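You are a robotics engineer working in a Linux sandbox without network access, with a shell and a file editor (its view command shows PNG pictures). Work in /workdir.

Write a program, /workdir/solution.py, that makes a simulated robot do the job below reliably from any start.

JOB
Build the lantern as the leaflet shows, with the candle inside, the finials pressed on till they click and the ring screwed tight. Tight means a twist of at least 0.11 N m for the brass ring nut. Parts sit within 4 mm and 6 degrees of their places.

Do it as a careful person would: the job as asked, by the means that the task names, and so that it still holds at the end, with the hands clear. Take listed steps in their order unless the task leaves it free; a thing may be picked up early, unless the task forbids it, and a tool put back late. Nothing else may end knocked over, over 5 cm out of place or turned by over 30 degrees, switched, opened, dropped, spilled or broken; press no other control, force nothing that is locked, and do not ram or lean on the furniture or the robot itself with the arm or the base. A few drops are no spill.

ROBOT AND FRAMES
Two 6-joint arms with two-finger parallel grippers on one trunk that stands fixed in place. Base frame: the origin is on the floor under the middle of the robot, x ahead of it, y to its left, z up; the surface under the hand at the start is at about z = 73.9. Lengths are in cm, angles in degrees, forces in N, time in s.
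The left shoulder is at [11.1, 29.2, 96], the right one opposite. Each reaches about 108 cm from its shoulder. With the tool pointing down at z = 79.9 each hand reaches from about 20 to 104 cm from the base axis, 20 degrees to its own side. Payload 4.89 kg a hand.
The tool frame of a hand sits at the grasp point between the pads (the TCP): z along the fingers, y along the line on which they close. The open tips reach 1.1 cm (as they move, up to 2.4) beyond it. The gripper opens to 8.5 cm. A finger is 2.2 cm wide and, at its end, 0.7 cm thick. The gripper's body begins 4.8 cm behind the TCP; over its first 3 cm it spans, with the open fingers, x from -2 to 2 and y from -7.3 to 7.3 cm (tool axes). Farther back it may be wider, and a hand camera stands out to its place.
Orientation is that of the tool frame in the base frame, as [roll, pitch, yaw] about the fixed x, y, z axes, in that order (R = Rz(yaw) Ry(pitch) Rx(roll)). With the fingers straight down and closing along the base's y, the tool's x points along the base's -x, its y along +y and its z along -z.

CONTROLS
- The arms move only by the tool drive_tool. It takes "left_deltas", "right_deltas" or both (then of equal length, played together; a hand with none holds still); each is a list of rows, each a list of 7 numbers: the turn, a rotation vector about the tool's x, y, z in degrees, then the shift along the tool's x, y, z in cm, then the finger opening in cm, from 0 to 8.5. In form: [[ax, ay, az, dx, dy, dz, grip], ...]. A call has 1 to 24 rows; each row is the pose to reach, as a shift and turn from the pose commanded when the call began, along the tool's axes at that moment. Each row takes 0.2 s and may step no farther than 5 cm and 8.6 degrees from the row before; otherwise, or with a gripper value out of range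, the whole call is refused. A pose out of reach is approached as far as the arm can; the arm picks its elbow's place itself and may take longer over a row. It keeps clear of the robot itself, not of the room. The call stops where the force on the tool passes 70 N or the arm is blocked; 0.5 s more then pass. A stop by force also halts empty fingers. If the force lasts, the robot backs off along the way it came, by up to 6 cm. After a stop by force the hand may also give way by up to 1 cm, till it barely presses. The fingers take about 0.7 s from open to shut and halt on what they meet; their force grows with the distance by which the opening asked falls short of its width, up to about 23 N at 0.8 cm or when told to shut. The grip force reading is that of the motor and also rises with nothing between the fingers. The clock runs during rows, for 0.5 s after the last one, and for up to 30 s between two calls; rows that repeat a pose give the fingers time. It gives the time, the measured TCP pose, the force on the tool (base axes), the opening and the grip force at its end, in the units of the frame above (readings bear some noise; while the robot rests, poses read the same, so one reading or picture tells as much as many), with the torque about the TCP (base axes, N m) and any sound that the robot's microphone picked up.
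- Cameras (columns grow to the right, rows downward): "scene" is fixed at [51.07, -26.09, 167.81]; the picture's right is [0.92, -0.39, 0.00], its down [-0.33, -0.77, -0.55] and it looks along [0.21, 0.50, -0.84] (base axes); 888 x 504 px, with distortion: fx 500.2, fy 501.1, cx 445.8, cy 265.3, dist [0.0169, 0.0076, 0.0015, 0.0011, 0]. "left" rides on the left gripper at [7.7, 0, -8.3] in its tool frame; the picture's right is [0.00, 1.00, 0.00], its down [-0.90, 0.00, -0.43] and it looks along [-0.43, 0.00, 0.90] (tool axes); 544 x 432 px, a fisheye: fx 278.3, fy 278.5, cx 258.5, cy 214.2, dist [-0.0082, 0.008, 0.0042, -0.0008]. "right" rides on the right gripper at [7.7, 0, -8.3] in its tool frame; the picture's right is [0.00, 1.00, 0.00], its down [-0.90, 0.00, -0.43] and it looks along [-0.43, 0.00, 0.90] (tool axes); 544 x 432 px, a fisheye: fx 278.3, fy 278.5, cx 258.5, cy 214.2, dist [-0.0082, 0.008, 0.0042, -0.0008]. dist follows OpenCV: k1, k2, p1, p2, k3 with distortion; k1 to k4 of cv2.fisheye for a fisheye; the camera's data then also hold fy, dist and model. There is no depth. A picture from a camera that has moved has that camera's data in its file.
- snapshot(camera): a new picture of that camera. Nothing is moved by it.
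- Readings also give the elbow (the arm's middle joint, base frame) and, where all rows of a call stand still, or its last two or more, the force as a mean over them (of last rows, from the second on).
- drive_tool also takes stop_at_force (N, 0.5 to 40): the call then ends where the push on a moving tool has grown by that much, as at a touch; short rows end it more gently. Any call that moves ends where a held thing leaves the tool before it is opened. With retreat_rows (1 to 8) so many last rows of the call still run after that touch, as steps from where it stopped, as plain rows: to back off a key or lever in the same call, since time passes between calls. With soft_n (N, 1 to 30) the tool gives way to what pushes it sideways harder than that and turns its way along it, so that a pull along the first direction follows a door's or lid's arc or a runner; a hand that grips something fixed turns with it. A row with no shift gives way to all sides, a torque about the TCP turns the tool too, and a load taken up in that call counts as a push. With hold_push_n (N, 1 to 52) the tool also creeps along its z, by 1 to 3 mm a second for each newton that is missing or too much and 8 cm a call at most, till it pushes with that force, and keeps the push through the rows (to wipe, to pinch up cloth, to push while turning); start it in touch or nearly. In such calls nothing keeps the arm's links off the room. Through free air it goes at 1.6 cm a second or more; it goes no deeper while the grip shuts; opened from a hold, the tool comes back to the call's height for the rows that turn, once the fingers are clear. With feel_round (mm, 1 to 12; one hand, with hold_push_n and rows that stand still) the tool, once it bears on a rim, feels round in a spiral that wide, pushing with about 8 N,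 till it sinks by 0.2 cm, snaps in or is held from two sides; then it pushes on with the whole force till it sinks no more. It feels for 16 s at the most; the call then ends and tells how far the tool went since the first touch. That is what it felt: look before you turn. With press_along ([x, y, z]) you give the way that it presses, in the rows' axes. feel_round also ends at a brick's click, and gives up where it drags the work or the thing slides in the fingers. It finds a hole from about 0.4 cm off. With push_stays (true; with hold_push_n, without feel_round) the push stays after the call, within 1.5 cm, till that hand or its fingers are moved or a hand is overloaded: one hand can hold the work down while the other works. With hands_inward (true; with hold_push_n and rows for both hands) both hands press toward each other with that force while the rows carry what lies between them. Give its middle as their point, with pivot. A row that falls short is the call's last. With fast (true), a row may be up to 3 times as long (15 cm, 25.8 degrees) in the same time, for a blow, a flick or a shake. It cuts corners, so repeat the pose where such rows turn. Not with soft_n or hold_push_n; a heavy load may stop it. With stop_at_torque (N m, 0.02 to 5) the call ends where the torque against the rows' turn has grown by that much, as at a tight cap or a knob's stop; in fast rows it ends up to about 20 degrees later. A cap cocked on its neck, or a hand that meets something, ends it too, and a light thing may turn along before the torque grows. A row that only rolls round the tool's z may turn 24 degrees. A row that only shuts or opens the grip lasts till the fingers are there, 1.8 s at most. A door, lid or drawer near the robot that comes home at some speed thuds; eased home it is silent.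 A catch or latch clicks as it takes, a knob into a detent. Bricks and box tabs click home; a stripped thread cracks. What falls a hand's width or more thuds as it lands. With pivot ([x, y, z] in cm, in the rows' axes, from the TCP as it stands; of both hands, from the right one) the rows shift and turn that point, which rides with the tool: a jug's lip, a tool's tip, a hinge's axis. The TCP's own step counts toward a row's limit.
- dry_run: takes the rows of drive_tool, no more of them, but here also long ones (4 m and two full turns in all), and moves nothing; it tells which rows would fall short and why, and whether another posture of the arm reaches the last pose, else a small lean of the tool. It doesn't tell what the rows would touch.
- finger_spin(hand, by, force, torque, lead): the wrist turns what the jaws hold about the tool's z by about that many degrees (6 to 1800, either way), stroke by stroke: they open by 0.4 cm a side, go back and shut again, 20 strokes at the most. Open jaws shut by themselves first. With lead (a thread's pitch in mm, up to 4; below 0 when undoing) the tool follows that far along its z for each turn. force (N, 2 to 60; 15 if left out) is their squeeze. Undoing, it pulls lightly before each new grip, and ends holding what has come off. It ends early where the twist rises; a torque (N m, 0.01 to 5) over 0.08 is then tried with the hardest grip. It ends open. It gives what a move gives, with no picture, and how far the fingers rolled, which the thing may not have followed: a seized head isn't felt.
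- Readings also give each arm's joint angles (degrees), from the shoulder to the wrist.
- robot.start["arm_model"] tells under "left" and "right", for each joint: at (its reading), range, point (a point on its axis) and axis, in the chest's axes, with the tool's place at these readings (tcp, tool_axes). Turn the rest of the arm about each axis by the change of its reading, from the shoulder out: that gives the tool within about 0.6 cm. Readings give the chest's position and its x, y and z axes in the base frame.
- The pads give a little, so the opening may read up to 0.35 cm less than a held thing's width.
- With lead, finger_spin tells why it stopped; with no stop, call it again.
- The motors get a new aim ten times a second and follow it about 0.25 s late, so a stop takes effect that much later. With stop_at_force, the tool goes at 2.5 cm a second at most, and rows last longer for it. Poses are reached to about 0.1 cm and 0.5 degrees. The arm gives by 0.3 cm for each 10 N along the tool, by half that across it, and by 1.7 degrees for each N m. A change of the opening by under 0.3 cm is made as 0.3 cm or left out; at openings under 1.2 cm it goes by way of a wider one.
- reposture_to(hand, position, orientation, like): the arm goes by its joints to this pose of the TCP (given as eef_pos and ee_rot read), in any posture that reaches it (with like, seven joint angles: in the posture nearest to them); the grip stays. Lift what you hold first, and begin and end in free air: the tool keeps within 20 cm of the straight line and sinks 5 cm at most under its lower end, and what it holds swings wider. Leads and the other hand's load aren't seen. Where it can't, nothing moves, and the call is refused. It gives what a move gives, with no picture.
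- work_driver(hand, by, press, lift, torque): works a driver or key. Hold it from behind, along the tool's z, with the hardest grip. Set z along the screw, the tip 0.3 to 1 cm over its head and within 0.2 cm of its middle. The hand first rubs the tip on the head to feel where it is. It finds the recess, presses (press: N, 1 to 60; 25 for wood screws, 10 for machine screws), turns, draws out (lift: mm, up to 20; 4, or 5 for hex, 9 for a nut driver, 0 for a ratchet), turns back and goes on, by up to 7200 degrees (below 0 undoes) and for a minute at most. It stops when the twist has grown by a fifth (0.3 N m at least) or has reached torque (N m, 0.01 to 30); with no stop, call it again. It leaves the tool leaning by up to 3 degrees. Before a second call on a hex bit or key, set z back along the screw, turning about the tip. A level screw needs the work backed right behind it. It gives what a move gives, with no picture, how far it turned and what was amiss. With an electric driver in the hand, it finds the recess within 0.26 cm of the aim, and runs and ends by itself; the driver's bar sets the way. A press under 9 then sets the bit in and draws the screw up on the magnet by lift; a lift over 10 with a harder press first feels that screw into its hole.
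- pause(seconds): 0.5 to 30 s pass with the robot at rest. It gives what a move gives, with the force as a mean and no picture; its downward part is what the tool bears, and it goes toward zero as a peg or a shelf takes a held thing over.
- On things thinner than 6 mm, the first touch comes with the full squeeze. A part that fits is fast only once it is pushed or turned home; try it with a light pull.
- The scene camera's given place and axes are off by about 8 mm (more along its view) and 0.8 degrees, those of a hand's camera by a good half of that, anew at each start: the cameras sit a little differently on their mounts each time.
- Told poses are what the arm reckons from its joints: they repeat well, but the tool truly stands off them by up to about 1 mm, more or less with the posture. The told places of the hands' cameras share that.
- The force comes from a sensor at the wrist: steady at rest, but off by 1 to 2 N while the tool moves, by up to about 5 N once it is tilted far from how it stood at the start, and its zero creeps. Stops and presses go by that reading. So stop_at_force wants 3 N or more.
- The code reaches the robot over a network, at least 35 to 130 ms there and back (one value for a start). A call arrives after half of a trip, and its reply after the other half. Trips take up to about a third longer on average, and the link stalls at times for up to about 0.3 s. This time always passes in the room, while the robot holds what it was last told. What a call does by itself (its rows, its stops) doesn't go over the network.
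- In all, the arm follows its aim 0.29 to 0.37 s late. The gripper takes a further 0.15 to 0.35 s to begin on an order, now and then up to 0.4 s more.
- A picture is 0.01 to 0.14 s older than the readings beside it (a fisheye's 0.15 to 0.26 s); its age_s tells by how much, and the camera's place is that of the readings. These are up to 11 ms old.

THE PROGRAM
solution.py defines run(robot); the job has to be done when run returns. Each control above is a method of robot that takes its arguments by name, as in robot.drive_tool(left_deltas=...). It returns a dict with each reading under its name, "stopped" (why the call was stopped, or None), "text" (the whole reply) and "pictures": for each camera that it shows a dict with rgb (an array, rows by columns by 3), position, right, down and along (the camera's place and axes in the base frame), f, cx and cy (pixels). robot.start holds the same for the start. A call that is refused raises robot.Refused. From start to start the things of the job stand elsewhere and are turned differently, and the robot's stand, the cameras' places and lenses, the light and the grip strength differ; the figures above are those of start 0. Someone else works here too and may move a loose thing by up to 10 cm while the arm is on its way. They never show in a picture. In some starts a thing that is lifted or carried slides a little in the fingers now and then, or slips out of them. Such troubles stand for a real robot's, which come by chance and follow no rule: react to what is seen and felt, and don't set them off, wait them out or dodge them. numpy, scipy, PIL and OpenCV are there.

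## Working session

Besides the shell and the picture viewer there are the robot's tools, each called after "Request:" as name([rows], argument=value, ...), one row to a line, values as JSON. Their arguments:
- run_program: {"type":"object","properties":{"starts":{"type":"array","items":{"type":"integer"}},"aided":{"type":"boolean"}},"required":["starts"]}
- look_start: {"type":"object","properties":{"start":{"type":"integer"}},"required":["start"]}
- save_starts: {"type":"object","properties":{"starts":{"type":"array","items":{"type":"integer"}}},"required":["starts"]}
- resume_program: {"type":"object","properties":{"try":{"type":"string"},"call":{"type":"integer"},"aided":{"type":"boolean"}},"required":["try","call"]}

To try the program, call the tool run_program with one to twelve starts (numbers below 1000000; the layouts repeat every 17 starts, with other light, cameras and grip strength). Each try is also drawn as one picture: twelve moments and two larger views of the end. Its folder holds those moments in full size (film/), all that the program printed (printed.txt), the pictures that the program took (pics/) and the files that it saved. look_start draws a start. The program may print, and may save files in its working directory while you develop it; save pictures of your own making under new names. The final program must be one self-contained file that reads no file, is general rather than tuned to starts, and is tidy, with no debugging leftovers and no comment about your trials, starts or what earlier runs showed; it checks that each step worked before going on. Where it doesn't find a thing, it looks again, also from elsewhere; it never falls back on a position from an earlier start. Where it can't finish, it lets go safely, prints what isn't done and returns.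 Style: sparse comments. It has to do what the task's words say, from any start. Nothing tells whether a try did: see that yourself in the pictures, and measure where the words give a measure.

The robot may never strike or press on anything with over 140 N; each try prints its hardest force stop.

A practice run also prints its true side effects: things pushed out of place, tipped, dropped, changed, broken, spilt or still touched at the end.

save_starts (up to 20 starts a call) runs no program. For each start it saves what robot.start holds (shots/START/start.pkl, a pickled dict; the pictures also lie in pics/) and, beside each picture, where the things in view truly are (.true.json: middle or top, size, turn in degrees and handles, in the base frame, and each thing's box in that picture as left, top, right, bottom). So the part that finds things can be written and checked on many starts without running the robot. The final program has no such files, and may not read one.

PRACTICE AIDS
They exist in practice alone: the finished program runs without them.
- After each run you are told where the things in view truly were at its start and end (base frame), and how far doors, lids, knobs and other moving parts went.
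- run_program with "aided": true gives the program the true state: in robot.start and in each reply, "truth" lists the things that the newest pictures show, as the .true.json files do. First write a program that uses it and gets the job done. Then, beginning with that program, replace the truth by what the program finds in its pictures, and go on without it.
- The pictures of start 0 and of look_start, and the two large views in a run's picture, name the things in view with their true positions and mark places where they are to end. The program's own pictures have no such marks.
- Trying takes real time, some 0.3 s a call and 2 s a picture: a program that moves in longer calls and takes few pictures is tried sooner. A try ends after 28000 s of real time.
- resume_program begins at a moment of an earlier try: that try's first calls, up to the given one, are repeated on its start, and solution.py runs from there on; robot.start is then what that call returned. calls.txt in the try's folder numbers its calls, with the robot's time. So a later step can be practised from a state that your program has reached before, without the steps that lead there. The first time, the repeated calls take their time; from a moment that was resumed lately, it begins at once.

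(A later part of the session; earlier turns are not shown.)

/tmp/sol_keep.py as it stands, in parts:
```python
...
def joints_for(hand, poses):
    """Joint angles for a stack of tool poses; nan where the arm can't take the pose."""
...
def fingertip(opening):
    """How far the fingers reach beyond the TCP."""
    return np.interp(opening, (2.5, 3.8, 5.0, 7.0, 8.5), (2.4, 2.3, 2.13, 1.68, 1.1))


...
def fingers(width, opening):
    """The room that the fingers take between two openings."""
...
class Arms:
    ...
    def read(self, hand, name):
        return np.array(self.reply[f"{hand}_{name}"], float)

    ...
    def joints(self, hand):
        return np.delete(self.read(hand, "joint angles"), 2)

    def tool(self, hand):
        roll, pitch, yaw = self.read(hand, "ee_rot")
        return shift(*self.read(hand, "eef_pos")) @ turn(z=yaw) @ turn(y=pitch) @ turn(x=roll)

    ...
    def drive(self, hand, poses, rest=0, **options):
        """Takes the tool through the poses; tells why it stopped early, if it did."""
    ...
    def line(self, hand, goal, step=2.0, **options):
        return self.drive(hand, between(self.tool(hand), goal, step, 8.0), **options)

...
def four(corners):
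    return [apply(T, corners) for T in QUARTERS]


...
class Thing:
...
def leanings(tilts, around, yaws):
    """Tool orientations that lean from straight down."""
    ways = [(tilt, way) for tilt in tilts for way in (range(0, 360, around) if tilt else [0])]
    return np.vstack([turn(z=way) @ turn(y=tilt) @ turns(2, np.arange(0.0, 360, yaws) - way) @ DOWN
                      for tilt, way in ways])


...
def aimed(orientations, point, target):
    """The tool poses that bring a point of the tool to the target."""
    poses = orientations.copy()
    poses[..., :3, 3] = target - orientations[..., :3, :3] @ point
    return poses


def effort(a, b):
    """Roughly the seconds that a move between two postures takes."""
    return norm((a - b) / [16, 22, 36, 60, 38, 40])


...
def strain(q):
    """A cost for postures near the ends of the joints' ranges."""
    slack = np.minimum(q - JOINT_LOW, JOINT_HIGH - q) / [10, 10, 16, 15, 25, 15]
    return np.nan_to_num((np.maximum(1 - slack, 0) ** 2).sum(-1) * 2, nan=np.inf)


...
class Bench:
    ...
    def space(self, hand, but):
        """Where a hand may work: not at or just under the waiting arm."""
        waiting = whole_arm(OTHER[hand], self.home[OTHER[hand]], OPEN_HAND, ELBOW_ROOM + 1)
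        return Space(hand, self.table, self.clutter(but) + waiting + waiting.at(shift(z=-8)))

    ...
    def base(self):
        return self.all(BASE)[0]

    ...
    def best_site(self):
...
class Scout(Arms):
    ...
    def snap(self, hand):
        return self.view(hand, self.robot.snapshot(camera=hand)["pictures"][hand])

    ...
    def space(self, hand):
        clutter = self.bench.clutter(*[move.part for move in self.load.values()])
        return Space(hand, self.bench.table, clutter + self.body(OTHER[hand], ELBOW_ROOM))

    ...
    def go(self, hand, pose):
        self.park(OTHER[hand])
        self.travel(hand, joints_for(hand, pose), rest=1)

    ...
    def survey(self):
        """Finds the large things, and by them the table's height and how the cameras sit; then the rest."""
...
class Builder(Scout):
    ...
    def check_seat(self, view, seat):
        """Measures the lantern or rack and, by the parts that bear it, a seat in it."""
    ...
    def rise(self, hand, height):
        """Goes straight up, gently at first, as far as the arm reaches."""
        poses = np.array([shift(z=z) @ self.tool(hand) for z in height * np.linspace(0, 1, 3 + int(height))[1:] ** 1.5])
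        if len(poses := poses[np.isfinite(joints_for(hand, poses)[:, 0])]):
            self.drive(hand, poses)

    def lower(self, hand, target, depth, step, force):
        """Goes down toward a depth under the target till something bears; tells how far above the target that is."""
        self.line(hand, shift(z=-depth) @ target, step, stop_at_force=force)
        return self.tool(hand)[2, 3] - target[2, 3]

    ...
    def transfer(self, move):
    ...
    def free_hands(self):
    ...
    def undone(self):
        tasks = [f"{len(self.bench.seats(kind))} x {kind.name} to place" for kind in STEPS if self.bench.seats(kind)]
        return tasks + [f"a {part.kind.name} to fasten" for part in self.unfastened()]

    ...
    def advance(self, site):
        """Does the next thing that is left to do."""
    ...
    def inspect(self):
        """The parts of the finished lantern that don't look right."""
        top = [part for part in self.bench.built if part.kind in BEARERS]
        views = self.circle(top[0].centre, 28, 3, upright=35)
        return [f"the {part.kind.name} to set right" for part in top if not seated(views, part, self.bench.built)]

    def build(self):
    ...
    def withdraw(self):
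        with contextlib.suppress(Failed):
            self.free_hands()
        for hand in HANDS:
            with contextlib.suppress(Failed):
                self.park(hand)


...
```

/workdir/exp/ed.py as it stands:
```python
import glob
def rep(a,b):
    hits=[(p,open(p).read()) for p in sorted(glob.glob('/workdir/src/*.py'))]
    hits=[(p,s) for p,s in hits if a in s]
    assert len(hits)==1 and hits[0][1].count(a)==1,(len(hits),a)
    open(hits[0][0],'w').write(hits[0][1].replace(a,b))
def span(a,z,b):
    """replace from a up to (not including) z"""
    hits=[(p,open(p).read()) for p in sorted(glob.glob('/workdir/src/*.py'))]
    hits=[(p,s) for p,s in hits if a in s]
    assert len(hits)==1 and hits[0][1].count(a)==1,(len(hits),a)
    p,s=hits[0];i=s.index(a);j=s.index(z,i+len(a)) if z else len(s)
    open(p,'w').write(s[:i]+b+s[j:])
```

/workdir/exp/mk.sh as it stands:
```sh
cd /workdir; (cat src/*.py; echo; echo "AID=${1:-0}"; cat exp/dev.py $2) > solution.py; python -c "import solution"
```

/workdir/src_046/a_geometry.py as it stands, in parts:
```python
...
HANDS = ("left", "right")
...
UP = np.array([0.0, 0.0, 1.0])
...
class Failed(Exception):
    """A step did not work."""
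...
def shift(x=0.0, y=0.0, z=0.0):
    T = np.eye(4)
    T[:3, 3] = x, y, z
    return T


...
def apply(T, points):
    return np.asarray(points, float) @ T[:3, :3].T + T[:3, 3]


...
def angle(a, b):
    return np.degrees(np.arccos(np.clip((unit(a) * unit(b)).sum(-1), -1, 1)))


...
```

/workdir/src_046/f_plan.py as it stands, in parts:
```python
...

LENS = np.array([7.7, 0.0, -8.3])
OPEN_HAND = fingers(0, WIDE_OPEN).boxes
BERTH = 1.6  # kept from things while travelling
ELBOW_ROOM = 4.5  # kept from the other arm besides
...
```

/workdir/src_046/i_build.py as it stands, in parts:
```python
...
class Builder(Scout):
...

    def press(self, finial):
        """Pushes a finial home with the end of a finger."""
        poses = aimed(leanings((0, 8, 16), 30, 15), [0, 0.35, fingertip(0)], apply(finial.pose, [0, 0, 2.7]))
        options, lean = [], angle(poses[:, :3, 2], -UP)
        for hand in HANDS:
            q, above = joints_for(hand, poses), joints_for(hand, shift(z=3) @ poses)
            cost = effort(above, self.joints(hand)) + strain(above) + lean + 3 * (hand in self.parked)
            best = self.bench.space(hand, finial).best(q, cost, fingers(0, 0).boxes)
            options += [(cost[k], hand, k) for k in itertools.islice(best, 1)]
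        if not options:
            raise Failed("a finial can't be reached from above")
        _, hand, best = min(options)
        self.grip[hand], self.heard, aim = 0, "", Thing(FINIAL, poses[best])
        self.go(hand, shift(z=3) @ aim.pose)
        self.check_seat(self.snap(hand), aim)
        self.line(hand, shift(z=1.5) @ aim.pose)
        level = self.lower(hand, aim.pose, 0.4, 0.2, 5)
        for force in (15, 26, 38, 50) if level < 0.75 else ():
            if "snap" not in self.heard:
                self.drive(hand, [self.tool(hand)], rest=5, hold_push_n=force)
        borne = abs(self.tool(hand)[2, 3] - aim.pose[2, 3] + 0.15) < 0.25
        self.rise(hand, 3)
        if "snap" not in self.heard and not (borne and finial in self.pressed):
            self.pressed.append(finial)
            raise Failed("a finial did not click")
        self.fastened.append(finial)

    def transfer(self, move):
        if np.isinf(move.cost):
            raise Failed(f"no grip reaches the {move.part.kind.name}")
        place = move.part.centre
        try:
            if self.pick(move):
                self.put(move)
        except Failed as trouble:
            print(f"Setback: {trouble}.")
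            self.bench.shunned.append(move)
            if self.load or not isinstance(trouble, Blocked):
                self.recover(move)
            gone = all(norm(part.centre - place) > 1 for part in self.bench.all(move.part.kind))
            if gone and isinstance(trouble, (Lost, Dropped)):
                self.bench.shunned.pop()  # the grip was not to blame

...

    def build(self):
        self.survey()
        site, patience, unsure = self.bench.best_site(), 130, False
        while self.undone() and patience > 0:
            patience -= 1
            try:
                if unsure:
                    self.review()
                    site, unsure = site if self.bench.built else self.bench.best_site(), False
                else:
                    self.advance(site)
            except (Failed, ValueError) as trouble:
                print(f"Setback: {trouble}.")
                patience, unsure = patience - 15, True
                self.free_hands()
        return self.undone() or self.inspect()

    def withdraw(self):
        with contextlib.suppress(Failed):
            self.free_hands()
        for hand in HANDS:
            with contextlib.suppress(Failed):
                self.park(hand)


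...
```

```bash
cd /workdir && cat > /tmp/e.py <<'E'
exec(open('/workdir/exp/ed.py').read())
span('''    def press(self, finial):''','''    def transfer(self, move):''','''    def touch(self, part, points, depth):
        """Sets a finger's end on one of these points of a part; gives the hand and how far above the point it stops."""
        ways, end = leanings((0, 8, 16), 30, 15), [0, 0.35, fingertip(0)]
        poses = np.vstack([aimed(ways, end, point) for point in apply(part.pose, points)])
        options, lean = [], angle(poses[:, :3, 2], -UP)
        for hand in HANDS:
            q, above = joints_for(hand, poses), joints_for(hand, shift(z=3) @ poses)
            cost = effort(above, self.joints(hand)) + strain(above) + lean + 3 * (hand in self.parked)
            best = self.bench.space(hand, part).best(q, cost, fingers(0, 0).boxes)
            options += [(cost[k], hand, k) for k in itertools.islice(best, 1)]
        if not options:
            raise Failed(f"the {part.kind.name} can't be reached from above")
        _, hand, best = min(options)
        self.grip[hand], self.heard, aim = 0, "", Thing(part.kind, poses[best])
        self.go(hand, shift(z=3) @ aim.pose)
        self.check_seat(self.snap(hand), aim)
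        self.line(hand, shift(z=1.5) @ aim.pose)
        return hand, self.lower(hand, aim.pose, depth, 0.2, 5)

    def feel_height(self):
        """Touches the base, since the pictures can't quite tell a higher table from cameras that sit lower."""
        bench = self.bench
        hand, level = self.touch(bench.base, four([0, 4.1, 2.4]), 0.9)
        error = apply(self.tool(hand), fingers(0, 0).corners)[:, 2].min() - bench.table.height - 2.4
        self.rise(hand, 3)
        if abs(level) < 0.7:
            for thing in (bench.table, *bench.things):
                thing.pose = shift(z=error) @ thing.pose
            for mount in self.mounts.values():
                mount.pose = shift(*error * LENS_BACK) @ mount.pose

    def press(self, finial):
        """Pushes a finial home with the end of a finger."""
        hand, level = self.touch(finial, [[0, 0, 2.7]], 0.4)
        home = self.tool(hand)[2, 3] - level - 0.15
        for force in (15, 26, 38, 50) if level < 0.75 else ():
            if "snap" not in self.heard:
                self.drive(hand, [self.tool(hand)], rest=5, hold_push_n=force)
        borne = abs(self.tool(hand)[2, 3] - home) < 0.25
        self.rise(hand, 3)
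        if "snap" not in self.heard and not (borne and finial in self.pressed):
            self.pressed.append(finial)
            raise Failed("a finial did not click")
        self.fastened.append(finial)

''')
rep('''LENS = np.array([7.7, 0.0, -8.3])
''','''LENS = np.array([7.7, 0.0, -8.3])
LENS_BACK = np.array([0.0, 0.43, -0.9])  # from the fingers toward the wrist, in a hand camera's axes
''')
rep('''        self.survey()
''','''        self.survey()
        with contextlib.suppress(Failed):
            self.feel_height()
''')
E
python /tmp/e.py; python exp/lint.py; sed -n '/^def apply/,/^$/p' src/a_geometry.py; cat > exp/fh.py <<'E'
_fh=Builder.feel_height
def fh(s):
    z=s.bench.table.height;_fh(s);print('HEIGHT',round(z,2),round(s.bench.table.height,2),[round(angle(s.tool(h)[:3,2],-UP)) for h in HANDS])
    if 'truth' in s.robot.start:
        print('TRUE',np.mean([t['centre'][2]-t['size'][2]/2 for t in s.robot.start['truth'] if t['name'] in('lantern base','top frame','battery candle')]))
        raise ValueError('stop')
Builder.feel_height=fh
E
sh exp/mk.sh 0 exp/fh.py
```

```text
2130 lines; 0 over 120; max 120
def apply(T, points):
    return np.asarray(points, float) @ T[:3, :3].T + T[:3, 3]
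```

Request:
run_program(starts=[215,209,203,205], aided=true)

```text
start 215: the program ran to its end; ended at 95 s after 44 calls; force stops 0; side effects: none; picture: runs/048_start215/film.png
truly, at the start (base frame, cm): lantern base middle [72.2, 22.9, 74.4], turned -95.0 degrees; grooved post middle [77.3, 60.2, 80.9], turned -60.0 degrees; lantern panel middle [90.6, 6.1, 79.3], turned 13.0 degrees; grooved post middle [80.1, 55.4, 80.9], turned 120.0 degrees; lantern panel middle [91.7, 1.6, 79.3], turned 13.0 degrees; grooved post middle [82.8, 50.5, 80.9], turned 30.0 degrees; lantern panel middle [92.7, -2.9, 79.3], turned 13.0 degrees; grooved post middle [85.6, 45.6, 80.9], turned -150.0 degrees; lantern panel middle [93.8, -7.3, 79.3], turned 13.0 degrees; battery candle middle [60.5, 38.7, 76.0], turned -147.0 degrees; top frame middle [74.9, 0.6, 73.7], turned -159.0 degrees; lantern roof middle [83.0, -17.5, 76.3], turned 40.0 degrees; pointed finial middle [73.9, 71.5, 74.0], turned 171.0 degrees; pointed finial middle [68.4, 44.5, 74.0], turned 132.0 degrees; pointed finial middle [85.0, 28.8, 74.0], turned 99.0 degrees; pointed finial middle [69.6, 34.4, 74.0], turned -75.0 degrees
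truly, at the end (base frame, cm): lantern base middle [72.2, 22.9, 74.4], turned -95.0 degrees; grooved post middle [77.3, 60.2, 80.9], turned -60.0 degrees; lantern panel middle [90.6, 6.1, 79.3], turned 13.0 degrees; grooved post middle [80.1, 55.4, 80.9], turned 120.0 degrees; lantern panel middle [91.7, 1.6, 79.3], turned 13.0 degrees; grooved post middle [82.8, 50.5, 80.9], turned 30.0 degrees; lantern panel middle [92.7, -2.9, 79.3], turned 13.0 degrees; grooved post middle [85.6, 45.6, 80.9], turned -150.0 degrees; lantern panel middle [93.8, -7.3, 79.3], turned 13.0 degrees; battery candle middle [60.5, 38.7, 76.0], turned -147.0 degrees; top frame middle [74.9, 0.6, 73.7], turned -159.0 degrees; lantern roof middle [83.0, -17.5, 76.3], turned 40.0 degrees; pointed finial middle [73.9, 71.5, 74.0], turned 171.0 degrees; pointed finial middle [68.4, 44.5, 74.0], turned 132.0 degrees; pointed finial middle [85.0, 28.8, 74.0], turned 99.0 degrees; pointed finial middle [69.6, 34.4, 74.0], turned -75.0 degrees

start 209: the program ran to its end; ended at 104 s after 48 calls; force stops 0; side effects: none; picture: runs/048_start209/film.png
truly, at the start (base frame, cm): lantern base middle [90.3, 11.9, 75.1], turned -91.0 degrees; grooved post middle [94.6, 47.5, 81.6], turned -107.0 degrees; lantern panel middle [93.4, -11.4, 80.0], turned 6.0 degrees; grooved post middle [93.0, 42.2, 81.6], turned 73.0 degrees; lantern panel middle [93.8, -16.0, 80.0], turned 6.0 degrees; grooved post middle [91.4, 36.8, 81.6], turned -17.0 degrees; lantern panel middle [94.3, -20.5, 80.0], turned 6.0 degrees; grooved post middle [89.8, 31.4, 81.6], turned 163.0 degrees; lantern panel middle [94.7, -25.1, 80.0], turned 6.0 degrees; battery candle middle [86.3, 0.0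, 76.7], turned 166.0 degrees; top frame middle [72.5, 2.2, 74.4], turned 21.0 degrees; lantern roof middle [80.6, -21.6, 76.9], turned 13.0 degrees; pointed finial middle [72.2, 14.9, 74.7], turned 148.0 degrees; pointed finial middle [75.3, 44.1, 74.7], turned 22.0 degrees; pointed finial middle [83.6, 40.7, 74.7], turned 25.0 degrees; pointed finial middle [81.5, 22.6, 74.7], turned 137.0 degrees
truly, at the end (base frame, cm): lantern base middle [90.3, 11.9, 75.1], turned -91.0 degrees; grooved post middle [94.6, 47.5, 81.6], turned -107.0 degrees; lantern panel middle [93.4, -11.4, 80.0], turned 6.0 degrees; grooved post middle [93.0, 42.2, 81.6], turned 73.0 degrees; lantern panel middle [93.8, -16.0, 80.0], turned 6.0 degrees; grooved post middle [91.4, 36.8, 81.6], turned -17.0 degrees; lantern panel middle [94.3, -20.5, 80.0], turned 6.0 degrees; grooved post middle [89.8, 31.4, 81.6], turned 163.0 degrees; lantern panel middle [94.7, -25.1, 80.0], turned 6.0 degrees; battery candle middle [86.3, 0.0, 76.7], turned 166.0 degrees; top frame middle [72.5, 2.2, 74.4], turned 21.0 degrees; lantern roof middle [80.6, -21.6, 76.9], turned 13.0 degrees; pointed finial middle [72.2, 14.9, 74.7], turned 148.0 degrees; pointed finial middle [75.3, 44.1, 74.7], turned 22.0 degrees; pointed finial middle [83.6, 40.7, 74.7], turned 25.0 degrees; pointed finial middle [81.5, 22.6, 74.7], turned 137.0 degrees

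start 203: the program ran to its end; ended at 121 s after 53 calls; force stops 0; side effects: none; picture: runs/048_start203/film.png
truly, at the start (base frame, cm): lantern base middle [93.4, 21.7, 75.0], turned 0.0 degrees; grooved post middle [96.7, 53.5, 81.5], turned -102.0 degrees; lantern panel middle [90.2, -8.3, 79.9], turned 2.0 degrees; grooved post middle [95.5, 48.0, 81.5], turned 78.0 degrees; lantern panel middle [90.3, -12.9, 79.9], turned 2.0 degrees; grooved post middle [94.4, 42.5, 81.5], turned -12.0 degrees; lantern panel middle [90.4, -17.5, 79.9], turned 2.0 degrees; grooved post middle [93.3, 37.0, 81.5], turned 168.0 degrees; lantern panel middle [90.6, -22.1, 79.9], turned 2.0 degrees; battery candle middle [78.7, 33.4, 76.6], turned -10.0 degrees; top frame middle [74.4, 9.6, 74.3], turned 20.0 degrees; lantern roof middle [95.4, 5.3, 76.8], turned -113.0 degrees; pointed finial middle [78.3, 48.1, 74.6], turned -53.0 degrees; pointed finial middle [77.3, 55.9, 74.6], turned 27.0 degrees; pointed finial middle [72.6, 26.5, 74.6], turned 137.0 degrees; pointed finial middle [83.4, 35.2, 74.6], turned 110.0 degrees
truly, at the end (base frame, cm): lantern base middle [93.4, 21.7, 75.0], turned 0.0 degrees; grooved post middle [96.7, 53.5, 81.5], turned -102.0 degrees; lantern panel middle [90.2, -8.3, 79.9], turned 2.0 degrees; grooved post middle [95.5, 48.0, 81.5], turned 78.0 degrees; lantern panel middle [90.3, -12.9, 79.9], turned 2.0 degrees; grooved post middle [94.4, 42.5, 81.5], turned -12.0 degrees; lantern panel middle [90.4, -17.5, 79.9], turned 2.0 degrees; grooved post middle [93.3, 37.0, 81.5], turned 168.0 degrees; lantern panel middle [90.6, -22.1, 79.9], turned 2.0 degrees; battery candle middle [78.7, 33.4, 76.6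], turned -10.0 degrees; top frame middle [74.4, 9.6, 74.3], turned 20.0 degrees; lantern roof middle [95.4, 5.3, 76.8], turned -113.0 degrees; pointed finial middle [78.3, 48.1, 74.6], turned -53.0 degrees; pointed finial middle [77.3, 55.9, 74.6], turned 27.0 degrees; pointed finial middle [72.6, 26.5, 74.6], turned 137.0 degrees; pointed finial middle [83.4, 35.2, 74.6], turned 110.0 degrees

start 205: the program ran to its end; ended at 102 s after 50 calls; force stops 0; side effects: none; picture: runs/048_start205/film.png
truly, at the start (base frame, cm): lantern base middle [77.6, -45.3, 74.4], turned -127.0 degrees; grooved post middle [99.1, -17.7, 80.9], turned -127.0 degrees; lantern panel middle [68.7, -53.7, 79.3], turned -36.0 degrees; grooved post middle [95.8, -22.2, 80.9], turned 53.0 degrees; lantern panel middle [66.0, -57.5, 79.3], turned -36.0 degrees; grooved post middle [92.4, -26.7, 80.9], turned -37.0 degrees; lantern panel middle [63.3, -61.2, 79.3], turned -36.0 degrees; grooved post middle [89.0, -31.1, 80.9], turned 143.0 degrees; lantern panel middle [60.6, -64.9, 79.3], turned -36.0 degrees; battery candle middle [99.3, -2.0, 76.0], turned 102.0 degrees; top frame middle [50.1, -49.0, 73.7], turned -53.0 degrees; lantern roof middle [42.9, -69.8, 76.3], turned 164.0 degrees; pointed finial middle [66.8, -39.5, 74.1], turned -133.0 degrees; pointed finial middle [88.5, -15.5, 74.1], turned 135.0 degrees; pointed finial middle [82.0, -27.1, 74.1], turned 96.0 degrees; pointed finial middle [92.3, -37.5, 74.1], turned -128.0 degrees
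truly, at the end (base frame, cm): lantern base middle [77.6, -45.3, 74.4], turned -127.0 degrees; grooved post middle [99.1, -17.7, 80.9], turned -127.0 degrees; lantern panel middle [68.7, -53.7, 79.3], turned -36.0 degrees; grooved post middle [95.8, -22.2, 80.9], turned 53.0 degrees; lantern panel middle [66.0, -57.5, 79.3], turned -36.0 degrees; grooved post middle [92.4, -26.7, 80.9], turned -37.0 degrees; lantern panel middle [63.3, -61.2, 79.3], turned -36.0 degrees; grooved post middle [89.0, -31.1, 80.9], turned 143.0 degrees; lantern panel middle [60.6, -64.9, 79.3], turned -36.0 degrees; battery candle middle [99.3, -2.0, 76.0], turned 102.0 degrees; top frame middle [50.1, -49.0, 73.7], turned -53.0 degrees; lantern roof middle [42.9, -69.8, 76.3], turned 164.0 degrees; pointed finial middle [66.8, -39.5, 74.1], turned -133.0 degrees; pointed finial middle [88.5, -15.5, 74.1], turned 135.0 degrees; pointed finial middle [82.0, -27.1, 74.1], turned 96.0 degrees; pointed finial middle [92.3, -37.5, 74.1], turned -128.0 degrees
```

```bash
cd /workdir && for d in runs/048_*; do echo $d; grep "HEIGHT\|TRUE\|at_forc\|Error\|Not done" $d/printed.txt | cut -c1-120; done
```

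```text
runs/048_start203
   c51 at_forc5 STOP d[-0.    0.    0.88] z78.58 F[0. 0. 1.] M0.0 w0.0 
HEIGHT 73.79 73.77 [0, 0]
TRUE 73.8
Not done: the lantern to build and check (stop).
runs/048_start205
   c48 at_forc5 STOP d[-0.    0.    0.91] z77.97 F[0. 0. 1.] M-0.01 w0.0 
HEIGHT 73.16 73.17 [0, 0]
TRUE 73.2
Not done: the lantern to build and check (stop).
runs/048_start209
   c46 at_forc5 STOP d[-0.04  0.04  1.01] z78.63 F[ 1. -0.  1.] M0.01 w0.0 
HEIGHT 73.68 73.83 [0, 0]
TRUE 73.9
Not done: the lantern to build and check (stop).
runs/048_start215
   c41 at_forc5 STOP d[0.05 0.04 0.73] z77.99 F[0. 0. 1.] M0.02 w0.0 
HEIGHT 73.44 73.18 [0, 0]
TRUE 73.2
Not done: the lantern to build and check (stop).
```

```bash
cd /workdir && cat > /tmp/e.py <<'E'
exec(open('/workdir/exp/ed.py').read())
span('''    def build(self):''','''    def withdraw(self):''','''    def build(self):
        self.survey()
        site, patience, take_stock = None, 130, self.feel_height
        while self.undone() and patience > 0:
            patience -= 1
            try:
                if take_stock:
                    take_stock()
                    site, take_stock = site if self.bench.built else self.bench.best_site(), None
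                else:
                    self.advance(site)
            except (Failed, ValueError) as trouble:
                print(f"Setback: {trouble}.")
                patience, take_stock = patience - 15, self.review
                self.free_hands()
        return self.undone() or self.inspect()

''')
rep('''site, patience, take_stock = None, 130''','''site, patience, take_stock = self.bench.base.pose, 130''')
E
python /tmp/e.py; python exp/lint.py; sh exp/mk.sh 0; cp -r src src_049
```

```text
2128 lines; 0 over 120; max 120
```

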